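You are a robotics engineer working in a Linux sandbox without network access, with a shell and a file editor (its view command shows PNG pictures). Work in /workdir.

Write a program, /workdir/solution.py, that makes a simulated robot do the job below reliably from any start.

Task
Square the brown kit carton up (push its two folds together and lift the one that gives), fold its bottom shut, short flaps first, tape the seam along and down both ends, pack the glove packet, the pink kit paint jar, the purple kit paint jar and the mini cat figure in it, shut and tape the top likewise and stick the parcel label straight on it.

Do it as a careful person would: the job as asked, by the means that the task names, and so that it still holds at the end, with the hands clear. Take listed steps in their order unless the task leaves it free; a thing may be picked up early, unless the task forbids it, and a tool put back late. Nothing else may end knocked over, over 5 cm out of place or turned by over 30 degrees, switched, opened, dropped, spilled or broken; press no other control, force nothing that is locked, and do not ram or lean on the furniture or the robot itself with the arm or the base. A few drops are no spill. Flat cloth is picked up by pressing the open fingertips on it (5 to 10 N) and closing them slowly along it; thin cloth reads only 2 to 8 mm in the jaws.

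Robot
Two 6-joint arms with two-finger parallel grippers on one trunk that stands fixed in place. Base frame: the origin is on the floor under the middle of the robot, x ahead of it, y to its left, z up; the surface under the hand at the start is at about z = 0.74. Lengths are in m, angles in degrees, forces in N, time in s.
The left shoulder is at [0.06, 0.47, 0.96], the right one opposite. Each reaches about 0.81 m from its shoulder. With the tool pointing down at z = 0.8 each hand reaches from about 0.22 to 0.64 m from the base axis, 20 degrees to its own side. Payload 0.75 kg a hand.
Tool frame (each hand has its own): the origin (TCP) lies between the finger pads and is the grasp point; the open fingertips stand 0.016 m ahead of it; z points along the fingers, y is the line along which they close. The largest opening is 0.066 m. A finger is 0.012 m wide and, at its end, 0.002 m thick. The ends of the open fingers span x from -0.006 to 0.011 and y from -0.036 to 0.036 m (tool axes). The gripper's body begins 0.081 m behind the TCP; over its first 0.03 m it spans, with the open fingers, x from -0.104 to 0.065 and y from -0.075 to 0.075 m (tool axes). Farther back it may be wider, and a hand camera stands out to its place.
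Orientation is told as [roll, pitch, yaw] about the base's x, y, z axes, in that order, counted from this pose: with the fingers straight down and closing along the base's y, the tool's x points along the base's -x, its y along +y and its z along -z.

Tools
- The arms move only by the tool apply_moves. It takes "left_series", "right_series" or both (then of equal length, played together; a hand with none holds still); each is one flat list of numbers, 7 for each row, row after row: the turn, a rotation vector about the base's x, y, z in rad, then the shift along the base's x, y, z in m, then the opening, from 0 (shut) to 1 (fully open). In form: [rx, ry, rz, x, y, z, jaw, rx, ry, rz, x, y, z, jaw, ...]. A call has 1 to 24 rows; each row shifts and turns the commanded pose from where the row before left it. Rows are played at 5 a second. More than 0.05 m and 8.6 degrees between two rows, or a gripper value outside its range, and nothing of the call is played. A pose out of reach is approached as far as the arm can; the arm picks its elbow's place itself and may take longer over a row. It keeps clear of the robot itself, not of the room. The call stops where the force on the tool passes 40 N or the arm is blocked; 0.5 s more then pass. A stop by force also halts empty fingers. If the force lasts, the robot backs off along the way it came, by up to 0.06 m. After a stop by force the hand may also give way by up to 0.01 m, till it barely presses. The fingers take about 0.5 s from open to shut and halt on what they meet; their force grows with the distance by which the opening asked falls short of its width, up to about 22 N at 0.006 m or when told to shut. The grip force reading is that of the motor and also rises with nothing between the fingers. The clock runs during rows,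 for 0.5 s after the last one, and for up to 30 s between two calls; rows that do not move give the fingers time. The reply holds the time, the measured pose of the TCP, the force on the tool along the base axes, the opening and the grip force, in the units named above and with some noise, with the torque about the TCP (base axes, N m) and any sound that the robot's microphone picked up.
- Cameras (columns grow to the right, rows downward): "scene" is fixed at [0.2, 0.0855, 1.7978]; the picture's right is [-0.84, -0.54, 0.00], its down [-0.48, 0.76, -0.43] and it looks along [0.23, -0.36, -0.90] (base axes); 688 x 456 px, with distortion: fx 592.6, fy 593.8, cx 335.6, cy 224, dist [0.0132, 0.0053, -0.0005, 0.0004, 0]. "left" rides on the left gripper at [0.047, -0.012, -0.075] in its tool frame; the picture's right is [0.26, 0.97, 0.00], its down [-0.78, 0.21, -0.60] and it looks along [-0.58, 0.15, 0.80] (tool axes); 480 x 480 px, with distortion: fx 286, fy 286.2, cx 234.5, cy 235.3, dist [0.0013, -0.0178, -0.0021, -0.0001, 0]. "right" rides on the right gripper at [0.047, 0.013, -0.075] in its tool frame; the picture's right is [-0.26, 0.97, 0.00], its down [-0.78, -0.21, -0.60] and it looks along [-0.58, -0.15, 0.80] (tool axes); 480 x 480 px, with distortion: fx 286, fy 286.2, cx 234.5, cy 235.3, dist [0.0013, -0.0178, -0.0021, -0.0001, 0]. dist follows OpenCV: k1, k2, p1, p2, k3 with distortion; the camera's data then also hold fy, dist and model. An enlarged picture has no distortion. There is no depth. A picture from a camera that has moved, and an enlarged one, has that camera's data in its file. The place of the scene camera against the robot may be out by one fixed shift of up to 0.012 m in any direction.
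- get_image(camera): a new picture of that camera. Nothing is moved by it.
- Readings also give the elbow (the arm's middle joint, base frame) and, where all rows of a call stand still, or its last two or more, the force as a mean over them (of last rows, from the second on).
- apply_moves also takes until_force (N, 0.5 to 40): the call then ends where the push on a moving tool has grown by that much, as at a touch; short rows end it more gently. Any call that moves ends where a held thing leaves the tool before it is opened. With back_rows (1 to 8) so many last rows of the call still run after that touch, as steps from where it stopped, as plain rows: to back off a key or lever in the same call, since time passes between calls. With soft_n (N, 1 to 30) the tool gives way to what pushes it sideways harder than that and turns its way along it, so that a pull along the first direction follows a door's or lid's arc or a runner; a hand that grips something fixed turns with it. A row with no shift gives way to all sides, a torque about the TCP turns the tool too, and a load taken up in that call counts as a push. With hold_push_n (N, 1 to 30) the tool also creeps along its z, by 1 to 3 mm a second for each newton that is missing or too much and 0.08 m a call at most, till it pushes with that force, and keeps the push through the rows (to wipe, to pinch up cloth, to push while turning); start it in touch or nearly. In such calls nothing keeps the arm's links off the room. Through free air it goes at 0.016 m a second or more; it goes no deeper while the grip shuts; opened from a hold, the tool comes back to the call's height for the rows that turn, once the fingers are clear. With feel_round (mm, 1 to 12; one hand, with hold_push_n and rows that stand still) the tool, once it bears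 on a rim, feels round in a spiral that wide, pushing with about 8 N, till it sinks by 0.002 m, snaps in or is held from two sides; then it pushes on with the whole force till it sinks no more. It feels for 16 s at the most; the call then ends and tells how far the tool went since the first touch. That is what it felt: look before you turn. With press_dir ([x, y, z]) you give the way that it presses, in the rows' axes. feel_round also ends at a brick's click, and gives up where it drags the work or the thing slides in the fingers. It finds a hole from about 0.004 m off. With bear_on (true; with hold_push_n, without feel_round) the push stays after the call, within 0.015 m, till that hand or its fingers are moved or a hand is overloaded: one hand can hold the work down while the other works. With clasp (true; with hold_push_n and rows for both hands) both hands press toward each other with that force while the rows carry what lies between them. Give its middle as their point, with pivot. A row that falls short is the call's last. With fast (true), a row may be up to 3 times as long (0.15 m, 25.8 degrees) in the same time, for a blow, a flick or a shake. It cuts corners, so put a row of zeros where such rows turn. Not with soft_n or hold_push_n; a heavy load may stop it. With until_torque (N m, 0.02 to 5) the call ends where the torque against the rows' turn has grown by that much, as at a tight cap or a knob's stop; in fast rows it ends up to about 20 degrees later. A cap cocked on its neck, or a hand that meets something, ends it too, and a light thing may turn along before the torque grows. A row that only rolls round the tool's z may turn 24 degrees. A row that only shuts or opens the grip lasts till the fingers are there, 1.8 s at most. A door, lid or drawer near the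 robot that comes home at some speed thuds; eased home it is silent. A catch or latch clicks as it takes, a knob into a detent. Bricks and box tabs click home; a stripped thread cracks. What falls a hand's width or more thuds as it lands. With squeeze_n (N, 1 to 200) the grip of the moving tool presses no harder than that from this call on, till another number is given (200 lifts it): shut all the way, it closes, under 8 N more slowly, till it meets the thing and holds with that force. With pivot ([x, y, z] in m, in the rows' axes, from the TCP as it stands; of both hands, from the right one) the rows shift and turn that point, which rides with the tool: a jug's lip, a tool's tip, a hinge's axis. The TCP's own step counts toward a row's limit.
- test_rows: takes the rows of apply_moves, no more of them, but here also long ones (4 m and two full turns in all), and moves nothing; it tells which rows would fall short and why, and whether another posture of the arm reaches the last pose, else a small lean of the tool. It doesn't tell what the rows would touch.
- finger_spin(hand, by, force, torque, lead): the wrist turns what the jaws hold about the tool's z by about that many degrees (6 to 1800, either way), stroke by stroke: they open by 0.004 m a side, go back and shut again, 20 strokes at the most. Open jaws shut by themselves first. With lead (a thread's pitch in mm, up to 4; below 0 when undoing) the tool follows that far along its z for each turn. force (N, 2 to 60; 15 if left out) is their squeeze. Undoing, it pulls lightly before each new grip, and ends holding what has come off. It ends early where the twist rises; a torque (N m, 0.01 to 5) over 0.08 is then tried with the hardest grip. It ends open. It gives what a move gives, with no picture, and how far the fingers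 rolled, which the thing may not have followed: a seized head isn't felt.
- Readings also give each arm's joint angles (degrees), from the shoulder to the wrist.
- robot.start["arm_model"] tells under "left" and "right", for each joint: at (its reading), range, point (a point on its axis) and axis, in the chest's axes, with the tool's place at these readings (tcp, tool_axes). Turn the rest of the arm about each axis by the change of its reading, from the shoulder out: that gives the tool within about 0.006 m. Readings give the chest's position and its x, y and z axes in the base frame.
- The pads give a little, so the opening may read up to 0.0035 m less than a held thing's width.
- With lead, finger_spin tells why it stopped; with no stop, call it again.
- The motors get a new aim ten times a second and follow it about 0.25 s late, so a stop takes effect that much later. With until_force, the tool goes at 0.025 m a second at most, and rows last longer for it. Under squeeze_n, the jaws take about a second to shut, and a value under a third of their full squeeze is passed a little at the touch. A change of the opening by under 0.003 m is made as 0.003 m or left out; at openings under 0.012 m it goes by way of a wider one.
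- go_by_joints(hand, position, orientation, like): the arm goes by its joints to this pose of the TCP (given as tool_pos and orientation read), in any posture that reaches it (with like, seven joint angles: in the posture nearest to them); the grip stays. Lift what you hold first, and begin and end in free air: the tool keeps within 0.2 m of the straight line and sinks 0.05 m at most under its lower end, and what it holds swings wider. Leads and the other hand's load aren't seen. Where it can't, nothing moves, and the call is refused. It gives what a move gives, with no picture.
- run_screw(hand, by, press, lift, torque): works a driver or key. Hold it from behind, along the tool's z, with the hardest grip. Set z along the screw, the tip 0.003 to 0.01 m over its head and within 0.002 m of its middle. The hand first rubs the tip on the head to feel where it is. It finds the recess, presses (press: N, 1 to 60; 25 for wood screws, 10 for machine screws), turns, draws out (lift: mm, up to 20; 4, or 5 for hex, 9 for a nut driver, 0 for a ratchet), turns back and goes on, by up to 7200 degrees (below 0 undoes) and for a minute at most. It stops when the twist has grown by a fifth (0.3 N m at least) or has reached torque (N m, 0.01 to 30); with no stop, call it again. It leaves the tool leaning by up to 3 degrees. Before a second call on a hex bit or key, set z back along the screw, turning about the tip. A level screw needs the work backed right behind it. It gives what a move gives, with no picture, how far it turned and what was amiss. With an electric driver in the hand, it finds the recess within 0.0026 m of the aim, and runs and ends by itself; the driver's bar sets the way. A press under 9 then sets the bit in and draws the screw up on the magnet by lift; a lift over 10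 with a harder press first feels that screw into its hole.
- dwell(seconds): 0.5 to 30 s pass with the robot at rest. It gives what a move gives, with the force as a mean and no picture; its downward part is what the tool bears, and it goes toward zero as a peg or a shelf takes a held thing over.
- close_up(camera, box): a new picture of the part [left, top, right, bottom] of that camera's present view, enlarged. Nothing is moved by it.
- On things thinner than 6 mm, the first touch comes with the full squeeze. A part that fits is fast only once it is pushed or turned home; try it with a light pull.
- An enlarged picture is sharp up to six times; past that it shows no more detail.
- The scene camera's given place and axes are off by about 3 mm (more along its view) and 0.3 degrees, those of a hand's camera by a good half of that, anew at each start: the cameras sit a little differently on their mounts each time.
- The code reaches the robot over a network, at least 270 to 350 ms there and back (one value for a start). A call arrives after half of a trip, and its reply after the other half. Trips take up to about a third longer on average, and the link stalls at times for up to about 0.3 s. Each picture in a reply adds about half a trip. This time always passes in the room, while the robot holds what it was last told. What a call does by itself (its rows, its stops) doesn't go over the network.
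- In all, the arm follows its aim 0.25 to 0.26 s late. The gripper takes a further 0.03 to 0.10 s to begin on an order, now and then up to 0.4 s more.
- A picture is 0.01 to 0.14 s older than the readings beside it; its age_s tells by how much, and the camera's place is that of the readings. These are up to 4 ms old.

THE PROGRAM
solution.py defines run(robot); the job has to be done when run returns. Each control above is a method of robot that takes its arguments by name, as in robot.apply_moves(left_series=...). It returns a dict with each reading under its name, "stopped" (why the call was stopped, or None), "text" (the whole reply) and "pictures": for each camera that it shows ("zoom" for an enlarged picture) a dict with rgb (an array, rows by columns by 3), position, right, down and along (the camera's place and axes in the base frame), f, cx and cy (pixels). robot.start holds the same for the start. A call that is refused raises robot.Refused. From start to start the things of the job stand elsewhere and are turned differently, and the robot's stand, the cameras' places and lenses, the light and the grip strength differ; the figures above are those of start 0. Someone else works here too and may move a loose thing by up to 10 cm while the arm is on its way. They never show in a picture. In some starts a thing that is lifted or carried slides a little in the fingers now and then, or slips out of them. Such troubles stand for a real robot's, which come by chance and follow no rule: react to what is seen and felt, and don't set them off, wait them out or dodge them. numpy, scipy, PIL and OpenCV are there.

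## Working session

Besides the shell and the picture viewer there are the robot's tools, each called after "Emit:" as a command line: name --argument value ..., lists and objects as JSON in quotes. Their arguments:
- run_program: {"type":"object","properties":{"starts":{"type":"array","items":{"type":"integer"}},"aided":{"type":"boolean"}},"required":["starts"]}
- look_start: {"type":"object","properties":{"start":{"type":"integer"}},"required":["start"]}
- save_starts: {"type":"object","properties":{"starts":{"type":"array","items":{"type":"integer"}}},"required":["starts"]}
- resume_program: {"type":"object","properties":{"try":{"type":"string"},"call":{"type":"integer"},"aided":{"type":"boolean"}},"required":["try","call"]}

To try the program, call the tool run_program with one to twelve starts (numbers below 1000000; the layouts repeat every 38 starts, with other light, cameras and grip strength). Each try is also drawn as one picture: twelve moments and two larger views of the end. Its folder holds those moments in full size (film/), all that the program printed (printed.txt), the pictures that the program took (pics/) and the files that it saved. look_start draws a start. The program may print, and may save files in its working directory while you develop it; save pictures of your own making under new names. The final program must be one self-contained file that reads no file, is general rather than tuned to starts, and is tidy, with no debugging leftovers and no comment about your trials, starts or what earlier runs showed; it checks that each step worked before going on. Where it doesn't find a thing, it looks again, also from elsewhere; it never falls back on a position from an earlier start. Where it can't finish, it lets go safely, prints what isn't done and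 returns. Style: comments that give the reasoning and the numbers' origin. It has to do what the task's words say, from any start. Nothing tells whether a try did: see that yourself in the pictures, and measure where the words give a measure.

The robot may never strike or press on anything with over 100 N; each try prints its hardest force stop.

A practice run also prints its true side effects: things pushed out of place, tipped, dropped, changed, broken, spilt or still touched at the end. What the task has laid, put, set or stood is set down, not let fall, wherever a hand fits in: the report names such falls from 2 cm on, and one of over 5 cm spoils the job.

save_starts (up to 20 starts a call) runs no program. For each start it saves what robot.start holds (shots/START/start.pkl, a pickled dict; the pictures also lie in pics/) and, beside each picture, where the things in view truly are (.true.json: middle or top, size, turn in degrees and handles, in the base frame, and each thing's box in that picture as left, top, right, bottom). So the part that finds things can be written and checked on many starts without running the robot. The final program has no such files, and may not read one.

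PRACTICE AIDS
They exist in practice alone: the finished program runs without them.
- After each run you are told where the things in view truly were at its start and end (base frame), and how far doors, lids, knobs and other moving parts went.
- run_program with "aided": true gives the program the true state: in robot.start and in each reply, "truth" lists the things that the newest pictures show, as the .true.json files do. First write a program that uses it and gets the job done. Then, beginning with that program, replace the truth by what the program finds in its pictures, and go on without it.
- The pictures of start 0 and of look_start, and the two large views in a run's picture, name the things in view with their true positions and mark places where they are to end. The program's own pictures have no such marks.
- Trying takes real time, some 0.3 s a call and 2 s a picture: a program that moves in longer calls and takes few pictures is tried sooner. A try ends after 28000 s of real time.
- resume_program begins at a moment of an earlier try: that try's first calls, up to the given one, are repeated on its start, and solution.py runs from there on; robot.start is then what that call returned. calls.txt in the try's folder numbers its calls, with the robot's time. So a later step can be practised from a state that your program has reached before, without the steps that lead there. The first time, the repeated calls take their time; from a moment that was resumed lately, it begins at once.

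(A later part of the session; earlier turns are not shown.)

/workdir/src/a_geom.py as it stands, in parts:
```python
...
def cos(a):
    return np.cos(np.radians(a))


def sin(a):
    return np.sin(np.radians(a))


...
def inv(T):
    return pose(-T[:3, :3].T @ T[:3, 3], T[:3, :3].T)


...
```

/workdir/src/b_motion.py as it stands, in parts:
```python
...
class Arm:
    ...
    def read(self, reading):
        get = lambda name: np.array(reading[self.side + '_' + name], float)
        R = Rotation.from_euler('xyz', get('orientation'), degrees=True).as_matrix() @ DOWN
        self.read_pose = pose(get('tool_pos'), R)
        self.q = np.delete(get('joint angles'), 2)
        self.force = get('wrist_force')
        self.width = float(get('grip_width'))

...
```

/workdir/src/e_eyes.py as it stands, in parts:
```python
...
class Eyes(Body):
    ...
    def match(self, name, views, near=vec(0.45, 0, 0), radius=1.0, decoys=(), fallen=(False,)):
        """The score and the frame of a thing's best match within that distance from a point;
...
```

```bash
cd /workdir && cat > /tmp/ends.py <<'E'
import glob,re,sys,numpy as np
rows=[]
for d in sorted(glob.glob('runs/11[6-9]_*')+glob.glob('runs/12[0-2]_*')):
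    try: L=open(d+'/rolls.txt').read().split('\n')
    except: continue
    M={}
    for l in open(d+'/moves.txt'):
        m=re.match(r'(\d+) \S*roll L(\[.*?\])w\S+ R(\[.*?\])w(\S+) (\[.*?\]) h(\S+).* sk(\S+)',l)
        if m: M[int(m[1])]=(eval(m[2]),eval(m[3]),float(m[4]),eval(m[5]),float(m[6]),float(m[7]))
    cur=None;last=-9
    for l in L:
        m=re.match(r"(\d+) ([FS]) (-?\d+) (-?\d+) (\[[a-z', ]*\])? ?(\[.*?\]) in hand (\[.*?\]) (\[.*?\]) box (\[.*?\])",l)
        if not m: continue
        n=int(m[1]); 
        if m[2]=='F' and m[3]=='-52' and m[4]=='15':
            cur=[]; rows.append((d,n,n-last>3,cur))
        last=n
        if m[2]=='S': cur=None
        if cur is not None: cur.append((int(m[3]),int(m[4]),m[5] or '',eval(m[6]),eval(m[7]),eval(m[8]),eval(m[9]),M.get(n)))
if __name__=='__main__':
  for d,n,first,c in rows:
    if not first or len(c)<8 or c[0][7] is None or c[7][7] is None: continue
    a,b=c[0],c[7]
    print(d[5:].replace('start',''),n,'h',a[7][4],b[7][4],'sk',a[7][5],a[7][3],'lat',a[3][1],c[2][3][1],b[3][1],'rot',a[4],b[4],'box',a[6][:2],b[6][:2],'lag',b[7][1],b[7][2],'rips',sum(x[2].count('rip') for x in c))
E
python3 /tmp/ends.py | sed 's/, /,/g' | awk '{print}' | sort -k4 -n | cut -c1-170 | awk 'NR<=22 || NR%6==0'; python3 /tmp/ends.py | wc -l
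```

```text
122_14 448 h 109.6 109.7 sk 2.5 [362,-123,917] lat 2 -3 1 rot [0,3,0] [0,3,4] box [-5,-1] [-5,-1] lag [3,-8,-1] 22.3 rips 3
122_147 1085 h 111.2 111.2 sk -2.1 [361,-118,844] lat 0 1 2 rot [-1,4,0] [-1,3,6] box [-3,-1] [-3,-1] lag [3,-8,-2] 23.0 rips 5
122_123 461 h 111.5 111.7 sk 2.5 [361,-114,917] lat 6 1 1 rot [-1,6,0] [1,7,5] box [-5,0] [-4,0] lag [2,-9,-1] 22.6 rips 3
122_147 512 h 111.7 111.7 sk 2.0 [360,-117,917] lat -2 7 22 rot [0,3,1] [-8,-3,8] box [-5,-1] [-5,-1] lag [3,-5,-2] 23.5 rips 0
122_147 607 h 112.0 111.9 sk 2.0 [359,-120,917] lat -2 -1 -1 rot [0,4,0] [-1,4,6] box [-5,-1] [-5,-1] lag [0,-7,-1] 23.2 rips 3
121_37 1008 h 112.2 112.2 sk -2.6 [351,-120,844] lat -1 5 5 rot [0,5,0] [-1,3,7] box [0,0] [0,0] lag [2,-7,-2] 23.4 rips 5
122_127 929 h 112.3 112.3 sk -2.5 [354,-119,844] lat -5 -7 -3 rot [0,3,0] [0,3,3] box [-4,1] [-4,1] lag [4,-9,0] 22.4 rips 4
117_6 396 h 112.4 112.4 sk 1.9 [365,-108,917] lat 0 10 14 rot [0,4,0] [-7,0,9] box [-3,0] [-3,0] lag [1,-5,-2] 23.8 rips 0
121_66 883 h 112.4 112.4 sk -2.6 [365,-120,844] lat 3 3 6 rot [-1,3,0] [-1,2,3] box [-2,0] [-2,0] lag [2,-8,2] 22.5 rips 4
121_14 443 h 112.6 112.7 sk 2.6 [362,-120,917] lat 3 1 5 rot [0,4,0] [-1,3,3] box [-7,-1] [-6,-1] lag [2,-10,-1] 22.3 rips 4
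122_123 930 h 112.9 112.9 sk -2.6 [356,-111,844] lat 0 7 5 rot [0,5,0] [0,3,4] box [-1,-1] [-1,-1] lag [3,-7,-2] 22.4 rips 4
117_0 530 h 113.0 113.0 sk 2.0 [359,-111,917] lat -3 2 0 rot [1,5,0] [0,4,7] box [-4,0] [-4,0] lag [3,-6,-1] 23.8 rips 3
117_0 612 h 113.0 113.0 sk 2.0 [358,-109,917] lat -1 2 -1 rot [-1,6,0] [1,6,7] box [-2,0] [-2,0] lag [2,-6,1] 23.0 rips 4
121_55 993 h 113.4 113.4 sk -2.6 [359,-121,844] lat 2 4 3 rot [-1,3,0] [-2,2,5] box [0,1] [0,1] lag [1,-5,0] 22.7 rips 4
118_15 544 h 113.6 113.3 sk 2.5 [362,-115,917] lat -2 0 0 rot [0,4,0] [0,4,6] box [-3,0] [-2,-1] lag [3,-7,1] 23.1 rips 4
117_36 402 h 113.8 113.8 sk 2.6 [362,-123,917] lat -2 16 20 rot [0,2,0] [-7,-4,7] box [-4,0] [-4,1] lag [3,-8,-1] 22.9 rips 0
117_23 486 h 114.0 114.1 sk 2.6 [365,-117,917] lat 2 0 0 rot [-1,3,0] [0,3,4] box [-4,0] [-3,0] lag [3,-8,-2] 22.4 rips 4
121_15 947 h 114.1 114.1 sk -2.6 [356,-116,844] lat 1 4 5 rot [-1,3,0] [-2,2,5] box [1,0] [1,0] lag [2,-5,-2] 22.7 rips 5
117_36 481 h 114.2 114.2 sk 2.6 [363,-123,917] lat 2 2 -1 rot [0,4,0] [1,4,5] box [-5,0] [-5,0] lag [4,-11,0] 22.6 rips 4
121_66 420 h 114.3 114.4 sk 2.5 [362,-124,917] lat 3 2 1 rot [0,4,0] [1,5,5] box [-5,0] [-5,0] lag [3,-9,-2] 22.9 rips 3
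118_24 931 h 114.4 114.4 sk -2.6 [355,-116,844] lat 0 -2 1 rot [0,6,0] [0,5,6] box [-2,-1] [-2,-1] lag [2,-7,-2] 22.8 rips 6
116_10 461 h 114.9 115.0 sk 2.2 [359,-119,917] lat 0 -1 0 rot [0,3,0] [-1,3,6] box [-3,2] [-2,2] lag [2,-7,-1] 23.2 rips 4
116_36 420 h 115.3 115.2 sk 2.6 [363,-125,917] lat -2 -2 2 rot [1,4,0] [-1,3,6] box [-4,0] [-4,0] lag [3,-8,0] 22.9 rips 4
116_33 518 h 115.9 115.9 sk 2.6 [365,-118,917] lat -2 -1 -2 rot [-1,6,1] [0,6,7] box [-4,0] [-4,0] lag [4,-12,-4] 23.3 rips 3
117_17 488 h 116.7 116.5 sk 2.4 [360,-119,917] lat 8 2 3 rot [-1,4,0] [1,4,3] box [-4,1] [-4,1] lag [3,-8,-1] 22.2 rips 4
122_142 424 h 117.3 117.2 sk 2.6 [365,-119,917] lat -5 -3 -5 rot [1,4,0] [0,4,6] box [-4,0] [-4,0] lag [4,-8,-5] 23.6 rips 3
122_119 405 h 118.1 118.1 sk 2.6 [361,-123,917] lat -5 -1 -4 rot [0,4,0] [1,4,5] box [-5,0] [-5,0] lag [4,-9,-2] 23.1 rips 3
117_7 526 h 118.9 118.8 sk 0.6 [385,-122,917] lat -1 2 4 rot [0,3,0] [-2,1,5] box [-4,0] [-4,0] lag [3,-9,-3] 22.6 rips 3
116_30 505 h 119.9 119.9 sk 2.4 [343,-117,917] lat 0 0 7 rot [0,3,0] [-1,1,4] box [-3,2] [-3,2] lag [4,-9,-7] 22.5 rips 4
121_14 1017 h 120.2 120.2 sk -2.6 [363,-113,844] lat 9 14 12 rot [0,2,0] [-1,1,6] box [-4,-2] [-4,-2] lag [1,-7,-4] 22.8 rips 2
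116_17 786 h 120.7 120.9 sk 2.3 [368,-134,917] lat 1 0 3 rot [0,1,-1] [0,1,4] box [-4,1] [-4,1] lag [2,-9,0] 22.6 rips 4
122_30 497 h 121.8 121.7 sk 2.6 [365,-117,917] lat 0 -5 -7 rot [0,6,0] [2,7,6] box [-4,3] [-4,2] lag [4,-12,-9] 22.8 rips 4
122_136 934 h 123.2 123.2 sk -2.6 [366,-121,844] lat -2 7 5 rot [0,3,-1] [-3,1,6] box [-3,-1] [-3,-1] lag [3,-8,-3] 23.1 rips 6
118_9 480 h 124.1 124.2 sk 2.5 [363,-120,917] lat -2 0 1 rot [0,4,0] [-1,4,2] box [-3,1] [-3,1] lag [5,-11,-5] 22.1 rips 3
117_8 386 h 124.8 124.7 sk 0.7 [356,-119,917] lat 2 0 0 rot [0,1,0] [0,1,3] box [1,-2] [1,-2] lag [3,-10,-1] 22.1 rips 3
116_22 868 h 125.0 125.0 sk -2.6 [363,-111,844] lat 1 1 -2 rot [-1,3,0] [-1,3,5] box [1,0] [1,0] lag [3,-5,4] 22.6 rips 4
121_32 413 h 125.1 125.1 sk 2.4 [363,-114,917] lat -5 -2 -5 rot [1,4,0] [1,4,4] box [-4,1] [-4,1] lag [5,-11,-5] 22.5 rips 4
122_30 393 h 125.2 125.2 sk 2.6 [358,-121,917] lat -2 -2 0 rot [0,2,0] [0,2,2] box [0,1] [0,1] lag [4,-11,-1] 22.0 rips 4
118_21 301 h 125.4 125.4 sk 2.5 [343,-129,917] lat 3 8 12 rot [0,3,0] [-5,1,9] box [-2,-1] [-2,0] lag [2,-5,-2] 23.9 rips 0
122_119 294 h 125.6 125.6 sk 2.6 [362,-119,917] lat -3 -1 -2 rot [0,4,0] [0,4,6] box [-2,0] [-2,0] lag [4,-9,-7] 23.1 rips 4
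121_37 390 h 125.7 125.6 sk 2.6 [353,-116,917] lat 8 7 7 rot [0,5,0] [0,4,5] box [0,-1] [0,-1] lag [3,-8,-4] 22.7 rips 3
117_6 291 h 125.8 125.8 sk 1.9 [359,-117,917] lat -3 -2 1 rot [0,3,0] [-1,3,4] box [0,1] [0,1] lag [3,-6,-1] 22.7 rips 3
121_66 311 h 125.9 125.9 sk 2.6 [355,-118,917] lat 3 2 2 rot [1,4,0] [1,4,2] box [-1,0] [-1,0] lag [5,-11,-1] 22.1 rips 3
117_4 888 h 126.1 126.1 sk -2.6 [362,-117,844] lat 1 5 7 rot [1,5,0] [-1,3,4] box [0,-1] [0,-1] lag [2,-10,-4] 22.6 rips 5
121_15 489 h 126.2 126.0 sk 2.5 [366,-117,917] lat -3 -2 -3 rot [0,4,0] [0,4,5] box [-3,1] [-3,1] lag [4,-10,0] 22.7 rips 3
116_30 400 h 126.4 126.4 sk 2.4 [353,-114,917] lat 8 7 6 rot [0,1,0] [0,2,2] box [-1,0] [-1,0] lag [4,-9,-2] 22.1 rips 4
116_26 782 h 126.6 126.6 sk -2.2 [367,-121,844] lat 1 2 6 rot [0,1,0] [-2,-1,4] box [1,0] [1,0] lag [3,-8,-1] 22.7 rips 4
118_15 440 h 126.9 127.0 sk 2.6 [348,-119,917] lat -1 -2 -2 rot [0,3,0] [-1,3,6] box [0,1] [0,1] lag [3,-7,-4] 23.1 rips 3
117_36 289 h 127.3 127.4 sk 2.6 [354,-119,917] lat -2 0 0 rot [1,8,0] [0,8,4] box [-1,0] [0,1] lag [4,-12,-2] 22.2 rips 3
117_8 832 h 127.5 127.5 sk -0.9 [370,-119,844] lat 1 3 3 rot [-1,3,0] [-1,2,3] box [1,-1] [1,-1] lag [5,-9,-3] 22.1 rips 4
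116_22 494 h 128.0 128.0 sk 2.6 [368,-116,917] lat -1 -2 1 rot [0,4,0] [-1,4,7] box [-4,0] [-4,0] lag [3,-8,-5] 23.6 rips 3
121_37 896 h 128.1 128.0 sk -2.6 [363,-115,844] lat -4 3 0 rot [0,7,0] [0,7,7] box [0,0] [0,0] lag [4,-8,0] 23.0 rips 5
118_11 488 h 128.5 128.5 sk 2.5 [354,-121,917] lat -1 -1 -1 rot [-1,8,0] [0,7,6] box [-3,2] [-3,2] lag [3,-12,0] 22.6 rips 4
122_14 811 h 128.9 128.8 sk -2.6 [364,-119,844] lat 9 7 5 rot [0,3,0] [1,3,2] box [-2,-2] [-2,-2] lag [3,-8,-8] 22.1 rips 4
117_36 823 h 130.1 129.5 sk -2.6 [370,-122,844] lat 3 1 4 rot [-1,3,0] [-2,2,2] box [0,0] [2,1] lag [4,-6,-6] 22.2 rips 5
219
```

```bash
cd /workdir && cat src/g_fold.py
```

```text
# ---------------------------------------------------------------- folding
# A crease springs back by up to 58 degrees. A short flap therefore stays shut only if it has
# been pressed far into the carton; the long ones can't be, and are held until they are taped.

LONG = {'left': 'left', 'right': 'right'}  # which hand takes which flap
SHORT = {'left': 'near', 'right': 'far'}
PINCH = 0.044  # how far from its crease a flap is held
# Spots on the top at which the carton is slid: in the corners, where two walls bear, or near the
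# edges of long flaps that stand half open.
CORNER_SPOTS, EDGE_SPOTS = ([vec(sx * x, sy * y, BOARD) for sx in (1, -1) for sy in (1, -1)] for x, y in ((0.095, 0.06), (0.097, 0.03)))
LEFT_REACH = 0.61  # from the left shoulder, with the fingertip pointing down


class Folder(Watcher):
    def insist(self, step, done, fault, tries=3, **swings):
        """Does a step until the carton is seen to be as wanted. If the step breaks off, the hands
        let go, and it begins anew from what is then seen."""
        for _ in range(tries):
            if done():
                return
            try:
                step()
            except Trouble as trouble:
                self.report(f'Trying again, as {trouble}.')
                self.withdraw()
            self.find_box(**swings)
        if not done():
            raise Trouble(fault)

    def report(self, text):
        print(text)

    def withdraw(self):
        """Frees the empty hands from the carton, and puts the gun back."""
        for side, arm in self.arms.items():
            if not len(arm.load) and norm(arm.goal - self.homes[side]) > 0.001:
                self.let_go(side)

    def pinch(self, side, name, later=(), leans=(0, 12, -12, 24, -24, 34, -34, 44, -44), beside=None):
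        """Takes a flap from above, in a way that allows the carton these later poses."""
        hinge = self.box.hinge(name, self.box.flaps[name])

        def path(lean, tilt, sign):
            T = hinge @ pose((0, BOARD / 2, PINCH), rot(X, -tilt)) @ fingers(0 * X, tan(lean) * X - Z, sign * Y)
            return [shifted(T, 0.05 * hinge[:3, 2]), T] + [K @ inv(self.box.frame) @ T for K in self.way_through(later)]

        # The carton moves with the hand, so only the first two poses have to keep clear of it.
        reached = lambda way: self.rate(side, [path(*way)], self.things(), beside=[self.homes[OTHER[side]]])[0] > 0.004
        groups = [filter(reached, product(leans, [tilt], (1, -1))) for tilt in (0, 12)]
        way = self.prefer(side, lambda *way: path(*way)[:2], groups, self.around([name]), 0.04, beside)
        above, T = path(*way)[:2]
        self.travel(side, above, self.around(), 0.04)
        self.settle(side)
        self.move({side: T}, speed=0.08)
        self.grip(side, 0, rest=2, squeeze_n=200)
        self.box.frame = shifted(self.box.frame, -PINCH * sin(way[1]) * hinge[:3, 1] * (1, 1, 0))  # tilted pads tilt the flap
        self.check_pinch(side)

    def check_pinch(self, side):
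        if not 0.0015 < self.arms[side].width < 0.007:
            raise Trouble(f'the {side} hand does not hold the flap')

    def let_go(self, *sides):
        self.play({}, jaws=dict.fromkeys(sides, 0.04), rest=1)
        self.back_off(*sides, by=0.06, astride=True)

    def way_through(self, stations):
        return [between(A, B, k / 3) for A, B in zip([self.box.frame, *stations], stations) for k in range(1, 4)]

    def drag(self, sides, stations):
        """Slides the carton through these poses by the flaps that are pinched."""
        frames = self.way_through(stations)
        holds = {side: inv(self.box.frame) @ self.arms[side].goal for side in sides}
        self.move({side: [K @ hold for K in frames] for side, hold in holds.items()}, speed=0.07, turn=25)
        self.box.frame = frames[-1]
        for side in sides:
            self.check_pinch(side)

    def slide(self, spots, goal, rise=0.0):
        """Slides the carton to the goal under fingertips that press on these spots of its top, which
        may stand higher by rise. Only their ends grip well, so they lean by 18 degrees at the most.
        A hand that works alone is open, as the carton would swivel under a single point."""
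        frames, width = [between(self.box.frame, goal, k / 6) for k in range(7)], OPENING * (len(spots) == 1)
        middle, rise, paths = at(frames[3], np.mean(list(spots.values()), 0)), rise + 0.03, {}
        for side, spot in spots.items():
            tips = np.array([at(K, spot) for K in frames])
            outward = unit((tips[3] - SHOULDER[side]) * (1, 1, 0))
            path = lambda lean, turn, rise=0: [fingers(tip + rise * Z, outward * sin(lean) - Z * cos(lean), rot(Z, turn) @ outward) for tip in tips]
            # The hand is widest toward its -x, which is kept away from the other hand.
            ways = [way for way in product((0, 10, 18), range(0, 360, 30)) for T in path(*way)[:1]
                    if T[:3, 0] @ (middle - tips[3]) > -1e-6 and abs(T[2, 1]) * width < 1e-6]
            beside = [shifted(T, rise * Z) for T in paths['left'][2:5]] if paths else [self.homes[OTHER[side]]]
            paths[side] = path(*self.best(side, lambda *way: path(*way, rise)[::3], ways, self.things(), width, beside))
        for side, path in paths.items():
            self.travel(side, shifted(path[0], rise * Z), self.around(), width)
        self.settle(*spots)
        self.move({side: shifted(path[0], 0.006 * Z) for side, path in paths.items()}, speed=0.08)
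        self.lower(spots, 4.5, 0.03)
        paths = {side: [shifted(T, Z * (self.arms[side].goal - path[0])[2, 3]) for T in path[1:]] for side, path in paths.items()}
        self.move(paths, speed=0.05, turn=20)
        # The arms trail their aim, and the pads give by 3 mm.
        beyond = {side: 0.003 * unit((path[-1] - path[-2])[:3, 3] + 1e-9) - self.arms[side].lag * vec(1, 1, 0) for side, path in paths.items()}
        self.move({side: shifted(path[-1], beyond[side]) for side, path in paths.items()}, speed=0.05)
        self.move({side: shifted(path[-1], (0.015 + rise) * Z) for side, path in paths.items()}, speed=0.08)
        self.box.frame = goal

    def slide_box(self, goal):
        """Slides the standing carton to the goal, but turns it only as far as the left hand can follow."""
        start, turn = self.box.frame, np.degrees(norm(turn_between(self.box.frame, goal)))
        spots, rise = (CORNER_SPOTS, 0) if min(self.box.flaps[name] for name in LONG) > 75 else (EDGE_SPOTS, 0.04)

        def leg(spot, share):
            end = pose(goal[:3, 3], between(start, goal, share)[:3, :3])
            reach = max(norm((at(between(start, end, k / 3), spot) - SHOULDER['left'])[:2]) for k in range(4))
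            return share * turn - 5000 * max(reach - LEFT_REACH, 0) - 10 * reach, spot, end

        shares = np.linspace(0, min(100 / (turn + 1e-9), 1), 21)
        _, spot, end = max((leg(spot, share) for spot in spots for share in shares), key=lambda leg: leg[0])
        self.slide({'left': spot, 'right': spot * (-1, -1, 1)}, end, rise)

    def off_place(self, goal):
        """How far the carton's corners are from where they should be."""
        corners = CORNERS * (LENGTH, WIDTH, 0)
        return np.linalg.norm(at(self.box.frame, corners) - at(goal, corners), axis=1).max()

    def place_box(self, *stations, within=0.025):
        """With an upright short flap in either hand the carton follows exactly, also when it is
        full. Once they are folded, one hand takes it by a long flap, and after that it is slid."""
        def step():
            if max(self.box.flaps[name] for name in LONG) > 30:
                return self.slide_box(stations[-1])
            hands = SHORT if max(self.box.flaps[name] for name in SHORT.values()) < 30 else {'right': 'right'}
            if 'left' not in hands and self.box.flaps['right'] < -30:  # the right hand can't get outside that
                hands = {'left': 'left'}
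            way = stations if self.off_place(stations[-1]) > 0.08 else stations[-1:]
            for side, name in hands.items():
                self.pinch(side, name, way)
            self.drag(hands, way)
            self.let_go(*hands)

        self.insist(step, lambda: self.off_place(stations[-1]) < within, 'the carton cannot be brought to its place', 7)

    def plan_stroke(self, side, name, angles, radius, leans, along=0 * X, inside=False, leeway=0.0, beside=None, upright=False):
        """The poses in which shut fingers turn a flap through these angles, after one that is clear of it.

        A fingertip doesn't slide on the board, so it follows the arc of one point of the flap.
        leans gives how far the finger leans outward at the first and at the last angle."""
        axes, out = self.box.frame[:3, :3], SIDES[name][0]

        def poses(more, aside, turn, over, some=angles[::3] + angles[-1:]):
            path = []
            for angle in some:
                share = np.clip((angle - angles[0]) / (angles[-1] - angles[0]) * 1.4 - 0.4, 0, 1)
                lean = leans[0] + more + share * (leans[1] - leans[0] - more)
                # A flap that hangs outward meets the finger's flank, 25 degrees off its axis, with its
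                # edge. That has to slide up the flank, or its friction lifts the carton.
                flank = 0 if inside else max(25 - lean - angle, 0)
                edge = (FLAP - radius) * (1 - 0.25 * sin(flank))
                tip = self.box.on_flap(name, angle, FLAP - edge * cos(flank), np.cross(out, Z) @ along + leeway * np.tanh(over),
                                       -BOARD if inside else edge * sin(flank))
                down = Z + out * tan(lean) + np.cross(out, Z) * tan(aside)
                path.append(fingers(tip, -axes @ down, axes @ rot(Z, turn) @ X))
            offs = [(0, -0.02, 0.035), (0, -0.02, 0)] if inside else [(0, 0.03, 0)]
            return [shifted(path[0], self.box.hinge(name, max(angles[0], 0))[:3, :3] @ off) for off in offs] + path

        options = product((0, 10), (0, 8, -8) if upright else (0, 15, -15, 30, -30, 40, -40), range(0, 360, 45), [0])
        boxes = self.around(LONG if name in LONG else [name])
        return poses(*self.best(side, poses, options, boxes, 0, beside, (0, 0 if upright else 4, 10, 0.3)), angles)

    def bend(self, strokes, holder=None):
        for side, stroke in strokes.items():
            self.travel(side, stroke[0], self.around(), 0)
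        self.settle(*strokes)
        paths = {side: stroke[1:] + stroke[-1:] for side, stroke in strokes.items()}
        # The arm that holds an upright flap is pushed off its aim by up to 35 mm; with one that hangs, by half that.
        if not holder:
            self.trace(paths)
        elif not self.trace({**paths, holder: [self.arms[holder].tcp] * len(stroke)}, give_up=0.03 if self.box.flaps[holder] < -20 else 0.045):
            raise Trouble('the carton gives way instead of its flap')

    def unbend(self, strokes, flaps, seconds=8):
        """Holds the flaps till their creases have set, and lets them spring back against the fingers."""
        self.call('dwell', seconds=seconds)
        for side, name in flaps.items():
            _, out, up = at(inv(self.box.hinge(name, 0)) @ self.arms[side].tcp, (0.003, 0, 0.016))
            angle = wrap(heading([up, -out]) + np.degrees(BOARD / np.hypot(out, up)) - 30) + 30
            self.box.flaps[name] = np.sign(angle) * (abs(angle) - 17) / 1.445  # measured on these creases
        self.move({side: stroke[:-1][-5:][::-2] for side, stroke in strokes.items()}, speed=0.08)
        self.back_off(*strokes, by=0.02)

    def fold(self, side, name, *how, **more):
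        strokes = {side: self.plan_stroke(side, name, *how, **more)}
        self.bend(strokes)
        self.unbend(strokes, {side: name})

    def fold_short(self, side, name, last, along=0 * X):
        # The finger leans outward to clear the upright flap's edge, and ends upright inside.
        first = min(self.box.flaps[name] - 5, 60)
        angles = [angle for angle in (0, 15, 30, 42, 54, 64, 72, 80, 88, 100, 115, 130, 142, last) if angle > first - 8]
        self.fold(side, name, angles, 0.046, (15, -8), along, leeway=0.03 - 0.6 * norm(along))

    def fold_long(self):
        """The carton is too light to stay put. So the left hand holds its flap while the right one
        folds its own, and that fingertip, upright, then keeps the carton down for the left hand."""
        strokes = {}
        for side, radius, lean, along in (('left', 0.055, 32, 0.03), ('right', 0.052, 10, 0.003)):
            first = self.box.flaps[side] - 2
            angles = list(np.linspace(first, 90, max(int((90 - first) / 14), 2) + 2))
            strokes[side] = self.plan_stroke(side, side, angles, radius, (25 - min(first, 0) / 3, lean), along * X,
                                             beside=strokes.get('left', [self.homes['right']])[-3:], upright=side == 'right')
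        holder = 'left' if max(self.box.flaps[name] for name in LONG) < 30 else None
        if holder:
            self.pinch('left', 'left', beside=strokes['right'])
            # A flap that hangs outward is pushed upward at first, which tips the carton unless
            # the crease of the other one bears against that.
            angle = self.box.flaps['left']
            brace = [self.box.hinge('left', angle + more) @ inv(self.box.hinge('left', angle)) @ self.left.goal for more in (0, 10, 20, 30)]
            if angle < -35 and self.rate('left', [brace], self.things(), beside=strokes['right'])[0] > 0.003:
                self.move({'left': brace}, speed=0.05, turn=20)
        self.bend({'right': strokes['right']}, holder)
        self.lower(['right'], 5, 0.012)
        self.box.flaps['right'] = 90
        if holder:
            self.let_go('left')
        self.bend({'left': strokes['left']})
        # The fingers go back no farther than the flaps follow, lest they hook the edges.
        for side, seconds in (('left', 8), ('right', 0.5)):
            self.unbend({side: strokes[side][-4:]}, {side: side}, seconds)

    def splay(self):
        """The hand is wider than the carton, so the long flaps have to hang outward. Both hands
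        pull against each other."""
        strokes = {}
        for side in HANDS:
            strokes[side] = self.plan_stroke(side, side, [0, -20, -40, -60, -80, -98], 0.06, (15, 20), inside=True, beside=strokes.get('left'))
        self.bend(strokes)
        self.unbend(strokes, LONG)
```

```bash
cd /workdir && cat src/d_carton.py | sed -n 1,88p; cat > /tmp/e2.py <<'E'
exec(open('/tmp/ends.py').read().split("if __name__")[0])
D=[]
for d,n,first,c in rows:
    if not first or len(c)<8 or c[0][7] is None or c[7][7] is None: continue
    a,b=c[0],c[7]
    D.append((a[7][4],a[7][3][2]>880,a[6][0],a[7][3][0],a[7][3][1],a[3][1],b[3][1]-a[3][1],b[4][0]-a[4][0],b[4][1]-a[4][1],b[4][2]-a[4][2],b[7][2],a[4][1]))
D=np.array(D,float)
for lo,hi in ((105,114),(114,118),(118,122),(122,126),(126,135)):
  for bot in (0,1):
    E=D[(D[:,0]>=lo)&(D[:,0]<hi)&(D[:,1]==bot)]
    if len(E): print(lo,hi,'bottom' if bot else 'top',len(E),'boxx %.1f'%E[:,2].mean(),'dlat %.1f+-%.1f'%(E[:,6].mean(),E[:,6].std()),'drx %.1f'%E[:,7].mean(),'dry %.1f'%E[:,8].mean(),'drz %.1f'%E[:,9].mean(),'n(rx<-3)',(E[:,7]<-3).sum())
print(D[D[:,7]<-2.5].round(0))
E
python3 /tmp/e2.py
```

```text
# ---------------------------------------------------------------- the carton
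# Sizes between the creases, which lie on the inner faces of the board.

LENGTH, WIDTH, HEIGHT, FLAP, BOARD = 0.22, 0.15, 0.102, 0.076, 0.0035
SIDES = {'near': (X, LENGTH, WIDTH), 'far': (-X, LENGTH, WIDTH), 'left': (-Y, WIDTH, LENGTH), 'right': (Y, WIDTH, LENGTH)}

# The rim's height when the carton stands on its unfolded top flaps, and on its shut bottom.
UPSIDE_DOWN, UPRIGHT = TABLE + 0.177, TABLE + HEIGHT + BOARD

# The flat carton's frame lies on the table in the middle of the fold that gives way last, with x
# toward the other fold and y toward the top flaps. Its outline was fitted to close-ups.
FLAT_LENGTH, FLAT_HALF, FLAT_TOP = LENGTH + WIDTH, 0.1265, 0.0122
FLAT = [('brown', 0.5, rectangle(0.02, FLAT_LENGTH - 0.02, -0.105, 0.105, 0.01, 0.02)),
        ('brown', 0.5, border(0.002, FLAT_LENGTH - 0.002, -0.125, 0.125, 0.01, -0.012, 0.006)),
        ('brown', -0.6, border(0.002, FLAT_LENGTH - 0.002, -0.125, 0.125, 0.01, 0.012, 0.006))]


def flat_edges():
    """The edges of the four uppermost flaps; those on the short wall slope up to the slot."""
    edges = []
    for sign in (-1, 1):
        for x0, x1, half, z0, z1 in ((0.0033, WIDTH - 0.0033, 0.123, 0.007, FLAT_TOP),
                                     (WIDTH + 0.0033, FLAT_LENGTH - 0.0033, FLAT_HALF, FLAT_TOP, FLAT_TOP)):
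            corners = [vec(x, sign * y, z) for x, y, z in ((x1, 0.057, z1), (x1, half, z1), (x0, half, z0), (x0, 0.057, z0))]
            corners = corners[::sign]
            edges += zip(corners, corners[1:])
    return edge_points(edges)


class Tube:
    """The carton as it lies in the flat one's frame, with its short walls raised by an angle."""

    names = 'under', 'upper', 'lifted', 'following'

    def __init__(self, frame, angle=2.0):
        self.frame, self.angle = frame, angle

    def on_wall(self, angle, radius, along):
        """A point on the outside of the short wall that is lifted."""
        return at(self.frame, vec(LENGTH, along, BOARD) + rot(Y, -angle) @ vec(radius, 0, -BOARD))

    def as_box(self):
        """The same carton with its bottom flaps, which point toward -y, taken as the upper ones."""
        middle = vec(LENGTH / 2, FLAP - FLAT_HALF, BOARD) + rot(Y, -self.angle)[:, 0] * WIDTH / 2
        return Box(self.frame @ pose(middle, np.column_stack([-X, -Z, -Y])), 90 - self.angle)

    def parts(self, without=()):
        """The walls, each with its flaps, as boxes."""
        raised, foot = rot(Y, -self.angle), BOARD * Z
        walls = ((foot, np.eye(3), LENGTH, -1), (foot + WIDTH * raised[:, 0], np.eye(3), LENGTH, 1),
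                 (foot + LENGTH * X, raised, WIDTH, -1), (foot, raised, WIDTH, 1))
        return [(self.frame @ pose(start + R @ vec(span / 2, 0, out * BOARD / 2), R), (span, 2 * FLAT_HALF, BOARD))
                for name, (start, R, span, out) in zip(self.names, walls) if name not in without]


class Box:
    """The carton as it stands. Its frame lies in the middle between the creases of the long
    upper flaps; x runs along the seam, from the far end to the near one, and z is up."""

    def __init__(self, frame, skew=0.0):
        self.frame, self.skew = frame, skew  # skew: by how much the short walls are turned off square
        self.flaps = dict.fromkeys(SIDES, 0.0)  # 0 is upright, 90 is shut

    def hinge(self, name, angle):
        """A flap's frame: x along its crease, y out of its outer face, z to its free edge."""
        out, span, _ = SIDES[name]
        slanted = rot(Z, -self.skew) @ out
        # The short flaps are creased one board lower, so that the long ones lie on them.
        middle, out = (out * span / 2 - Z * BOARD, slanted) if span == LENGTH else (slanted * span / 2, out)
        along = np.cross(out, Z)
        return self.frame @ pose(middle, rot(along, angle) @ np.column_stack([along, out, Z]))

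    def on_flap(self, name, angle, radius, along=0.0, off=0.0):
        return at(self.hinge(name, angle), (along, BOARD + off, radius))

    def parts(self, without=()):
        """The walls and flaps as boxes, for the check of room."""
        boxes = []
        for name, (_, _, breadth) in SIDES.items():
            crease = self.hinge(name, 0)
            height = (crease[2, 3] if self.frame[2, 2] > 0.9 else UPSIDE_DOWN) - TABLE
            boxes.append((crease @ pose((0, BOARD / 2, -height / 2)), (breadth, BOARD, height)))
            if name not in without:
                middle = pose((0, BOARD / 2, FLAP / 2))
                boxes.append((self.hinge(name, self.flaps[name]) @ middle, (breadth - 2 * BOARD, BOARD, FLAP)))
        return boxes


105 114 top 6 boxx -1.7 dlat 3.2+-1.8 drx -0.3 dry -1.2 drz 4.7 n(rx<-3) 0
105 114 bottom 10 boxx -4.3 dlat 6.2+-9.6 drx -2.1 dry -1.7 drz 6.1 n(rx<-3) 3
114 118 top 14 boxx -1.5 dlat 2.9+-2.6 drx -1.2 dry -0.9 drz 5.3 n(rx<-3) 1
114 118 bottom 16 boxx -3.8 dlat -0.2+-2.3 drx 0.0 dry -0.2 drz 5.3 n(rx<-3) 0
118 122 top 17 boxx -3.4 dlat 3.3+-3.8 drx -1.3 dry -1.4 drz 4.5 n(rx<-3) 1
118 122 bottom 16 boxx -3.7 dlat 1.6+-3.8 drx -0.1 dry -0.4 drz 4.9 n(rx<-3) 0
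122 126 top 17 boxx -1.8 dlat 2.4+-3.7 drx -1.2 dry -0.9 drz 5.0 n(rx<-3) 0
122 126 bottom 48 boxx -1.1 dlat 0.2+-3.2 drx -0.1 dry -0.1 drz 3.9 n(rx<-3) 1
126 135 top 47 boxx -0.2 dlat 0.9+-3.8 drx -0.9 dry -0.7 drz 3.7 n(rx<-3) 1
126 135 bottom 27 boxx -2.0 dlat -0.1+-2.4 drx -0.4 dry -0.1 drz 4.1 n(rx<-3) 1
[[ 128.    1.   -3.  365. -115.   -1.    5.   -4.   -1.    8.   24.    3.]
 [ 126.    0.   -4.  363. -118.   -2.    9.   -3.   -2.    4.   23.    2.]
 [ 128.    0.    0.  361. -121.   -1.    8.   -4.   -3.    5.   23.    4.]
 [ 120.    0.   -3.  349. -118.   -2.    7.   -4.   -2.    7.   23.    4.]
 [ 117.    0.   -5.  366. -114.    3.    5.   -3.   -2.    5.   23.    1.]
 [ 114.    1.   -4.  362. -123.   -2.   22.   -7.   -6.    7.   23.    2.]
 [ 112.    1.   -3.  365. -108.    0.   14.   -7.   -4.    9.   24.    4.]
 [ 125.    0.   -1.  363. -113.    1.    3.   -3.   -1.    7.   23.    3.]
 [ 122.    0.   -3.  353. -110.   -5.   10.   -3.   -2.    7.   23.    3.]
 [ 125.    1.   -2.  343. -129.    3.    9.   -5.   -2.    9.   24.    3.]
 [ 126.    1.   -5.  361. -118.   -7.    5.   -3.   -1.    8.   24.    4.]
 [ 127.    0.    0.  361. -116.   -1.    7.   -3.   -2.    3.   22.    0.]
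 [ 126.    1.    1.  362. -114.   -1.    5.   -3.   -1.    4.   23.    4.]
 [ 127.    1.   -2.  356. -117.   -2.    2.   -3.   -1.    7.   23.    3.]
 [ 117.    0.   -4.  360. -113.   -2.    8.   -4.   -2.    7.   23.    4.]
 [ 128.    0.   -1.  362. -115.    0.    6.   -3.   -2.    5.   22.    4.]
 [ 123.    0.   -3.  366. -121.   -2.    7.   -3.   -2.    7.   23.    3.]
 [ 118.    0.   -2.  365. -114.   -3.   10.   -3.   -4.    6.   23.    4.]
 [ 112.    1.   -5.  360. -117.   -2.   24.   -8.   -6.    7.   24.    3.]]
```

```bash
cd /workdir && cat > /tmp/e3.py <<'E'
exec(open('/tmp/ends.py').read().split("if __name__")[0])
np.set_printoptions(linewidth=200,suppress=True)
D=[];N=[]
for d,n,first,c in rows:
    if not first or len(c)<8 or c[0][7] is None or c[7][7] is None: continue
    a,b=c[0],c[7]
    h=np.radians(a[7][4]); lag=-(np.array(b[7][1][:2])@[np.cos(h),np.sin(h)]); ll=np.array(b[7][1][:2])@[-np.sin(h),np.cos(h)]
    D.append((b[4][0]-a[4][0],b[3][1]-a[3][1],a[7][4],a[7][3][2]>880,a[3][2],a[3][1],a[4][0],a[4][1],a[4][2],a[5][0],a[5][1],a[5][2]+3.28*a[4][1],a[7][2],a[7][3][0],a[7][3][1],b[4][2]-a[4][2],lag,ll)); N.append(d[5:]+':'+str(n))
D=np.array(D,float); names='drx dlat h bot gap lat0 rx0 ry0 rz0 ox oy oz w0 x y drz lag latlag'.split()
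for i,nm in enumerate(names): print(nm,'mean %.1f sd %.1f'%(D[:,i].mean(),D[:,i].std()),'corr drx %.2f dlat %.2f'%(np.corrcoef(D[:,0],D[:,i])[0,1],np.corrcoef(D[:,1],D[:,i])[0,1]))
print(names)
for i in np.argsort(D[:,0])[:10]: print(N[i],D[i].round(1))
A=np.c_[D[:,2:15]-D[:,2:15].mean(0),np.ones(len(D))]
for k in (0,1):
  w=np.linalg.lstsq(A,D[:,k],rcond=None)[0]; r=D[:,k]-A@w; se=np.sqrt(np.diag(np.linalg.inv(A.T@A)))*r.std()
  print(names[k],{n:(round(a,2),round(a/s,1)) for n,a,s in zip(names[2:15],w,se)},r.std())
E
python3 /tmp/e3.py | sed 's/np.float64//g'
```

```text
drx mean -0.6 sd 1.5 corr drx 1.00 dlat -0.81
dlat mean 1.3 sd 4.1 corr drx -0.81 dlat 1.00
h mean 123.0 sd 5.1 corr drx 0.09 dlat -0.23
bot mean 0.5 sd 0.5 corr drx 0.23 dlat -0.15
gap mean 13.6 sd 2.9 corr drx 0.21 dlat -0.24
lat0 mean 0.5 sd 3.8 corr drx 0.19 dlat -0.33
rx0 mean -0.1 sd 0.6 corr drx -0.33 dlat 0.17
ry0 mean 3.6 sd 1.7 corr drx 0.14 dlat 0.05
rz0 mean -0.1 sd 0.4 corr drx -0.01 dlat 0.06
ox mean 1.2 sd 2.6 corr drx -0.19 dlat 0.26
oy mean 1.9 sd 1.2 corr drx 0.11 dlat -0.02
oz mean 1.4 sd 2.5 corr drx -0.15 dlat 0.08
w0 mean 21.8 sd 0.1 corr drx -0.15 dlat 0.10
x mean 360.5 sd 6.6 corr drx -0.00 dlat -0.06
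y mean -117.5 sd 4.4 corr drx -0.01 dlat 0.06
drz mean 4.4 sd 1.7 corr drx -0.39 dlat 0.45
lag mean 8.5 sd 1.9 corr drx 0.35 dlat -0.25
latlag mean 1.7 sd 1.2 corr drx 0.16 dlat -0.25
['drx', 'dlat', 'h', 'bot', 'gap', 'lat0', 'rx0', 'ry0', 'rz0', 'ox', 'oy', 'oz', 'w0', 'x', 'y', 'drz', 'lag', 'latlag']
122_start147:512 [  -8.    24.   111.7    1.    10.    -2.     0.     3.     1.     3.     3.     2.8   22.   360.  -117.     7.     5.8   -0.9]
117_start6:396 [  -7.    14.   112.4    1.    14.     0.     0.     4.     0.     2.     3.     2.1   22.   365.  -108.     9.     5.     1. ]
117_start36:402 [  -7.    22.   113.8    1.    10.    -2.     0.     2.     0.     5.     3.     4.6   21.8  362.  -123.     7.     8.5    0.5]
118_start21:301 [  -5.     9.   125.4    1.    11.     3.     0.     3.     0.     5.     0.     2.8   21.8  343.  -129.     9.     5.2    1.3]
117_start0:1098 [  -4.     7.   120.1    0.    12.    -2.     1.     4.     0.     2.     3.     6.1   21.8  349.  -118.     7.     5.8   -0.1]
117_start0:959 [  -4.     8.   128.4    0.    17.    -1.     1.     4.     1.     0.     4.     7.1   21.8  361.  -121.     5.     5.     0.1]
122_start119:867 [  -4.     8.   116.9    0.    11.    -2.     1.     4.     0.     4.     2.     3.1   21.8  360.  -113.     7.     8.5    0.9]
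116_start22:411 [  -4.     5.   128.     1.     7.    -1.    -1.     3.     0.     5.     1.     0.8   21.8  365.  -115.     8.     6.7    2.7]
117_start6:877 [  -3.     3.   125.1    0.    13.     1.     0.     3.     0.     2.     2.     0.8   22.   363.  -113.     7.     4.3    4.3]
118_start13:895 [  -3.    10.   121.8    0.    11.    -5.     1.     3.    -1.     2.     2.    -0.2   21.8  353.  -110.     7.     7.5    1.1]
drx {'h': ((0.02), (1.3)), 'bot': ((1.0), (6.1)), 'gap': ((0.07), (2.1)), 'lat0': ((0.06), (2.5)), 'rx0': ((-0.99), (-7.2)), 'ry0': ((0.15), (2.7)), 'rz0': ((-0.41), (-1.6)), 'ox': ((-0.14), (-3.2)), 'oy': ((0.24), (3.1)), 'oz': ((-0.15), (-4.2)), 'w0': ((-4.55), (-4.5)), 'x': ((0.0), (0.2)), 'y': ((0.01), (0.3))} 1.14363624542791
dlat {'h': ((-0.16), (-3.2)), 'bot': ((-2.15), (-4.4)), 'gap': ((-0.17), (-1.5)), 'lat0': ((-0.3), (-4.4)), 'rx0': ((1.21), (3.0)), 'ry0': ((-0.07), (-0.4)), 'rz0': ((0.57), (0.8)), 'ox': ((0.32), (2.5)), 'oy': ((-0.34), (-1.5)), 'oz': ((0.31), (3.1)), 'w0': ((8.18), (2.8)), 'x': ((-0.03), (-0.8)), 'y': ((0.02), (0.4))} 3.371366052477799
```

```bash
cd /workdir && grep -n "gun_home\|gun_lost\|move_gun\|park_gun" src/*.py | grep -v "^src/i_tape" | cut -c1-200; sed -n '/def park_gun/,/def pin_/p' src/j_open.py | head -90; awk '$1>=511 && $1<=541' runs/122_start147/moves.txt | cut -d' ' -f1,6-8 | tr '\n' ' '; echo; for r in 117_start6:396 117_start36:402 118_start21:301 122_start150:428 122_start142:424; do d=${r%:*}; n=${r#*:}; awk -v n=$n '$1>=n && $1<=n+17' runs/$d/moves.txt | sed -E 's/.*R(\[.*\])w([0-9.]+) .*/\2/' | tr '\n' ' '; echo; done
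```

```text
src/j_open.py:130:            self.park_gun()
src/j_open.py:132:    def park_gun(self):
src/j_open.py:135:            self.move_gun(shifted(self.gun_was, -0.1 * Y))
src/j_open.py:142:        if self.gun_was is not None or self.gun_home is not None:
src/j_open.py:143:            self.move_gun(self.gun_home if self.gun_was is None else self.gun_was)
src/k_job.py:66:        if self.gun_home is not None:  # it has slipped on its way back, and may not be needed again
src/k_job.py:68:                self.move_gun(self.gun_home)
src/k_job.py:108:                self.park_gun()
src/k_job.py:259:                if len(arm.load) and (side == 'left' or self.gun_home is None):
    def park_gun(self):
        if self.gun_was is None and self.places[GUN][1, 3] > -0.58:
            self.gun_was = self.places[GUN]
            self.move_gun(shifted(self.gun_was, -0.1 * Y))

    def put_back(self):
        """What was moved aside has to end within 5 cm of its place. The feeder stops a little
        short, which leaves the carton room."""
        if self.feeder_was is not None:
            self.push_feeder(self.feeder_was @ pose(-0.012 * X), 0.028)
        if self.gun_was is not None or self.gun_home is not None:
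            self.move_gun(self.gun_home if self.gun_was is None else self.gun_was)

    def bring_flat(self, goal):
        """One hand can only shift the flat carton. It is turned by both, at a place where the
        left one reaches it."""
        start, things = self.box.frame, self.things()
        unturned = shifted(start, at(goal, FLAT_MIDDLE) - at(start, FLAT_MIDDLE))

        def merit(turning):
            stations = [start, *turning, goal]
            points = np.vstack([at(between(A, B, k / 5), FLAT_POINTS) for A, B in zip(stations, stations[1:]) for k in range(1, 6)])
            reach = max(norm((at(K, FLAT_SPOTS['left']) - SHOULDER['left'])[:2]) for K in turning)
            room = min(gap(points, things), points[:, 0].min() - self.front + 0.08, 0.02)  # it may overhang a little
            room = min(room, min(at(K, spot)[0] for K in turning for spot in FLAT_SPOTS.values()) - 0.225)  # the arms' platform
            way = sum(norm((B - A)[:3, 3]) + 0.2 * (A is not B) for A, B in zip(stations, stations[1:]))
            return room - 3 * max(reach - LEFT_REACH - 0.005, 0) - 0.01 * way

        def pull(goal):
            self.slide({'right': FLAT_SPOTS['right']}, goal, rise)

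        rise, self.box.angle = WIDTH * sin(self.box.angle - 2), 2  # the fingers press it flat again
        if abs(wrap(heading(goal[:3, 0]) - heading(start[:3, 0]))) < 1:
            return pull(goal)
        offsets = [vec(x, y, 0) for x, y in product(np.arange(-0.15, 0.151, 0.025), repeat=2)]
        first, second = max(((A, B) for offset in offsets for A in (start, shifted(unturned, offset))
                             for B in (goal, shifted(goal, offset))), key=merit)
        if first is not start:
            return pull(first)
        self.slide(FLAT_SPOTS, second, rise)

    def feel_table(self, side, T, width):
        """By how much higher than at T the fingertip meets the table; it ends 8 mm above it."""
        self.travel(side, shifted(T, 0.035 * Z), self.around(), width)
        self.move({side: shifted(T, 0.006 * Z)})
        self.settle(side)
        error = self.lower([side], 4, 0.035) - T[2, 3]
        self.move({side: shifted(T, (error + 0.008) * Z)})
        return error

    def pin_ledge(self, way, height):
511 R[2, 2, 6]w22.0 512 R[1, 0, 1]w22.0 513 R[4, -8, 2]w23.2 514 R[3, -5, 0]w23.5 515 R[3, -5, 0]w23.5 516 R[2, -5, 0]w23.5 517 R[3, -5, -1]w23.5 518 R[2, -5, -1]w23.5 519 R[3, -5, -2]w23.5 520 R[2, -4, -1]w23.5 521 R[1, -5, -1]w23.5 522 R[1, -4, -1]w23.5 523 R[1, -4, -1]w23.5 524 R[2, -4, 0]w23.5 525 R[0, 0, 1]w23.0 526 R[1, 1, 3]w23.0 527 R[5, -8, 2]w23.2 528 R[4, -6, 0]w23.5 529 R[2, -5, -1]w23.5 530 R[2, -6, -1]w23.5 531 R[2, -5, -1]w23.5 532 R[2, -5, 0]w23.5 533 R[2, -5, -1]w23.5 534 R[2, -5, -1]w23.5 535 R[2, -5, -1]w23.5 536 R[1, -5, -2]w23.5 537 R[1, -5, -2]w23.5 538 R[2, -5, 0]w23.5 539 R[0, 1, 1]w23.0 540 R[1, 0, 4]w23.0 541 R[4, -7, 2]w23.0 
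22.0 23.8 23.8 23.8 23.8 23.8 23.8 23.8 23.8 23.8 23.8 23.8 23.8 23.4 23.4 23.8 24.1 24.1 
21.8 22.9 22.9 22.9 22.9 22.9 22.9 22.9 22.9 22.9 22.9 22.9 22.9 22.6 22.6 22.9 22.9 22.9 
21.8 23.5 23.7 23.7 23.7 23.7 23.9 23.9 23.9 23.9 23.9 23.9 23.9 23.7 23.5 23.9 24.4 24.4 
21.9 21.9 22.7 23.4 23.4 23.4 23.4 23.4 23.4 23.4 23.4 23.4 23.4 22.2 22.2 22.2 23.7 23.7 
21.7 23.1 23.6 23.6 23.6 23.6 23.6 23.6 23.6 23.6 23.6 21.9 21.7 21.7 21.7 21.9 21.7 21.7 
```

```bash
cd /workdir && cat > /tmp/e4.py <<'E'
exec(open('/tmp/ends.py').read().split("if __name__")[0])
D=[]
for k,(d,n,first,c) in enumerate(rows):
    if not first or len(c)<8 or c[0][7] is None or c[7][7] is None: continue
    again=k+1<len(rows) and rows[k+1][0]==d and not rows[k+1][2]
    a,b=c[0],c[7]; h=np.radians(a[7][4]); lag=-(np.array(b[7][1][:2])@[np.cos(h),np.sin(h)])
    eff=-c[1][1]+15-a[3][2]
    D.append((eff,again,a[7][3][2]>880,lag,b[4][2]-a[4][2],b[4][0]-a[4][0],b[3][1]))
    if again: print(d[5:],n,'eff',eff,'bot',a[7][3][2]>880,'lag %.0f'%lag,'rot',b[4],'lat',b[3][1],''.join(f' {x[0]}{x[2][2:3]}' for x in c if x[2]))
D=np.array(D,float)
for lo,hi in ((0,14),(14,16),(16,18),(18,20),(20,22),(22,24),(24,40)):
    E=D[(D[:,0]>=lo)&(D[:,0]<hi)]
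    if len(E): print(lo,hi,len(E),'again',E[:,1].sum(),'lag %.1f min %.1f'%(E[:,3].mean(),E[:,3].min()),'drz %.1f drx %.1f'%(E[:,4].mean(),E[:,5].mean()))
E
python3 /tmp/e4.py
```

```text
116_start19 1029 eff 11 bot False lag 6 rot [0, 3, 0] lat -4  -52r -10r
116_start22 411 eff 26 bot True lag 7 rot [-5, 2, 8] lat 4  -17r 18r
117_start0 959 eff 16 bot False lag 5 rot [-3, 1, 6] lat 7  -52r -45r
117_start0 1098 eff 21 bot False lag 6 rot [-3, 2, 7] lat 5  -52r -38r
117_start36 402 eff 23 bot True lag 9 rot [-7, -4, 7] lat 20 
117_start6 396 eff 19 bot True lag 5 rot [-7, 0, 9] lat 14 
118_start21 301 eff 22 bot True lag 5 rot [-5, 1, 9] lat 12 
118_start21 823 eff 22 bot False lag 7 rot [-1, 4, 7] lat -2  -52r -38r -17s 11r
121_start14 937 eff 18 bot False lag 10 rot [1, 0, 2] lat 14  -52r 45s
121_start14 1017 eff 22 bot False lag 7 rot [-1, 1, 6] lat 12  -52r 18s
122_start147 512 eff 23 bot True lag 6 rot [-8, -3, 8] lat 22 
122_start150 429 eff 19 bot True lag 8 rot [0, 3, 6] lat -3  -17r 4r
122_start150 798 eff 20 bot False lag 5 rot [-2, 2, 6] lat 4  -52r -38r -24s 11r
0 14 3 again 1.0 lag 7.3 min 5.8 drz 2.0 drx 0.0
14 16 20 again 0.0 lag 8.3 min 5.0 drz 3.5 drx -0.3
16 18 36 again 1.0 lag 8.4 min 4.4 drz 3.1 drx 0.0
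18 20 49 again 3.0 lag 8.6 min 4.5 drz 4.1 drx -0.6
20 22 60 again 2.0 lag 8.6 min 4.3 drz 4.7 drx -0.7
22 24 40 again 5.0 lag 8.4 min 5.0 drz 5.8 drx -1.4
24 40 11 again 1.0 lag 8.8 min 6.7 drz 5.9 drx -0.8
```

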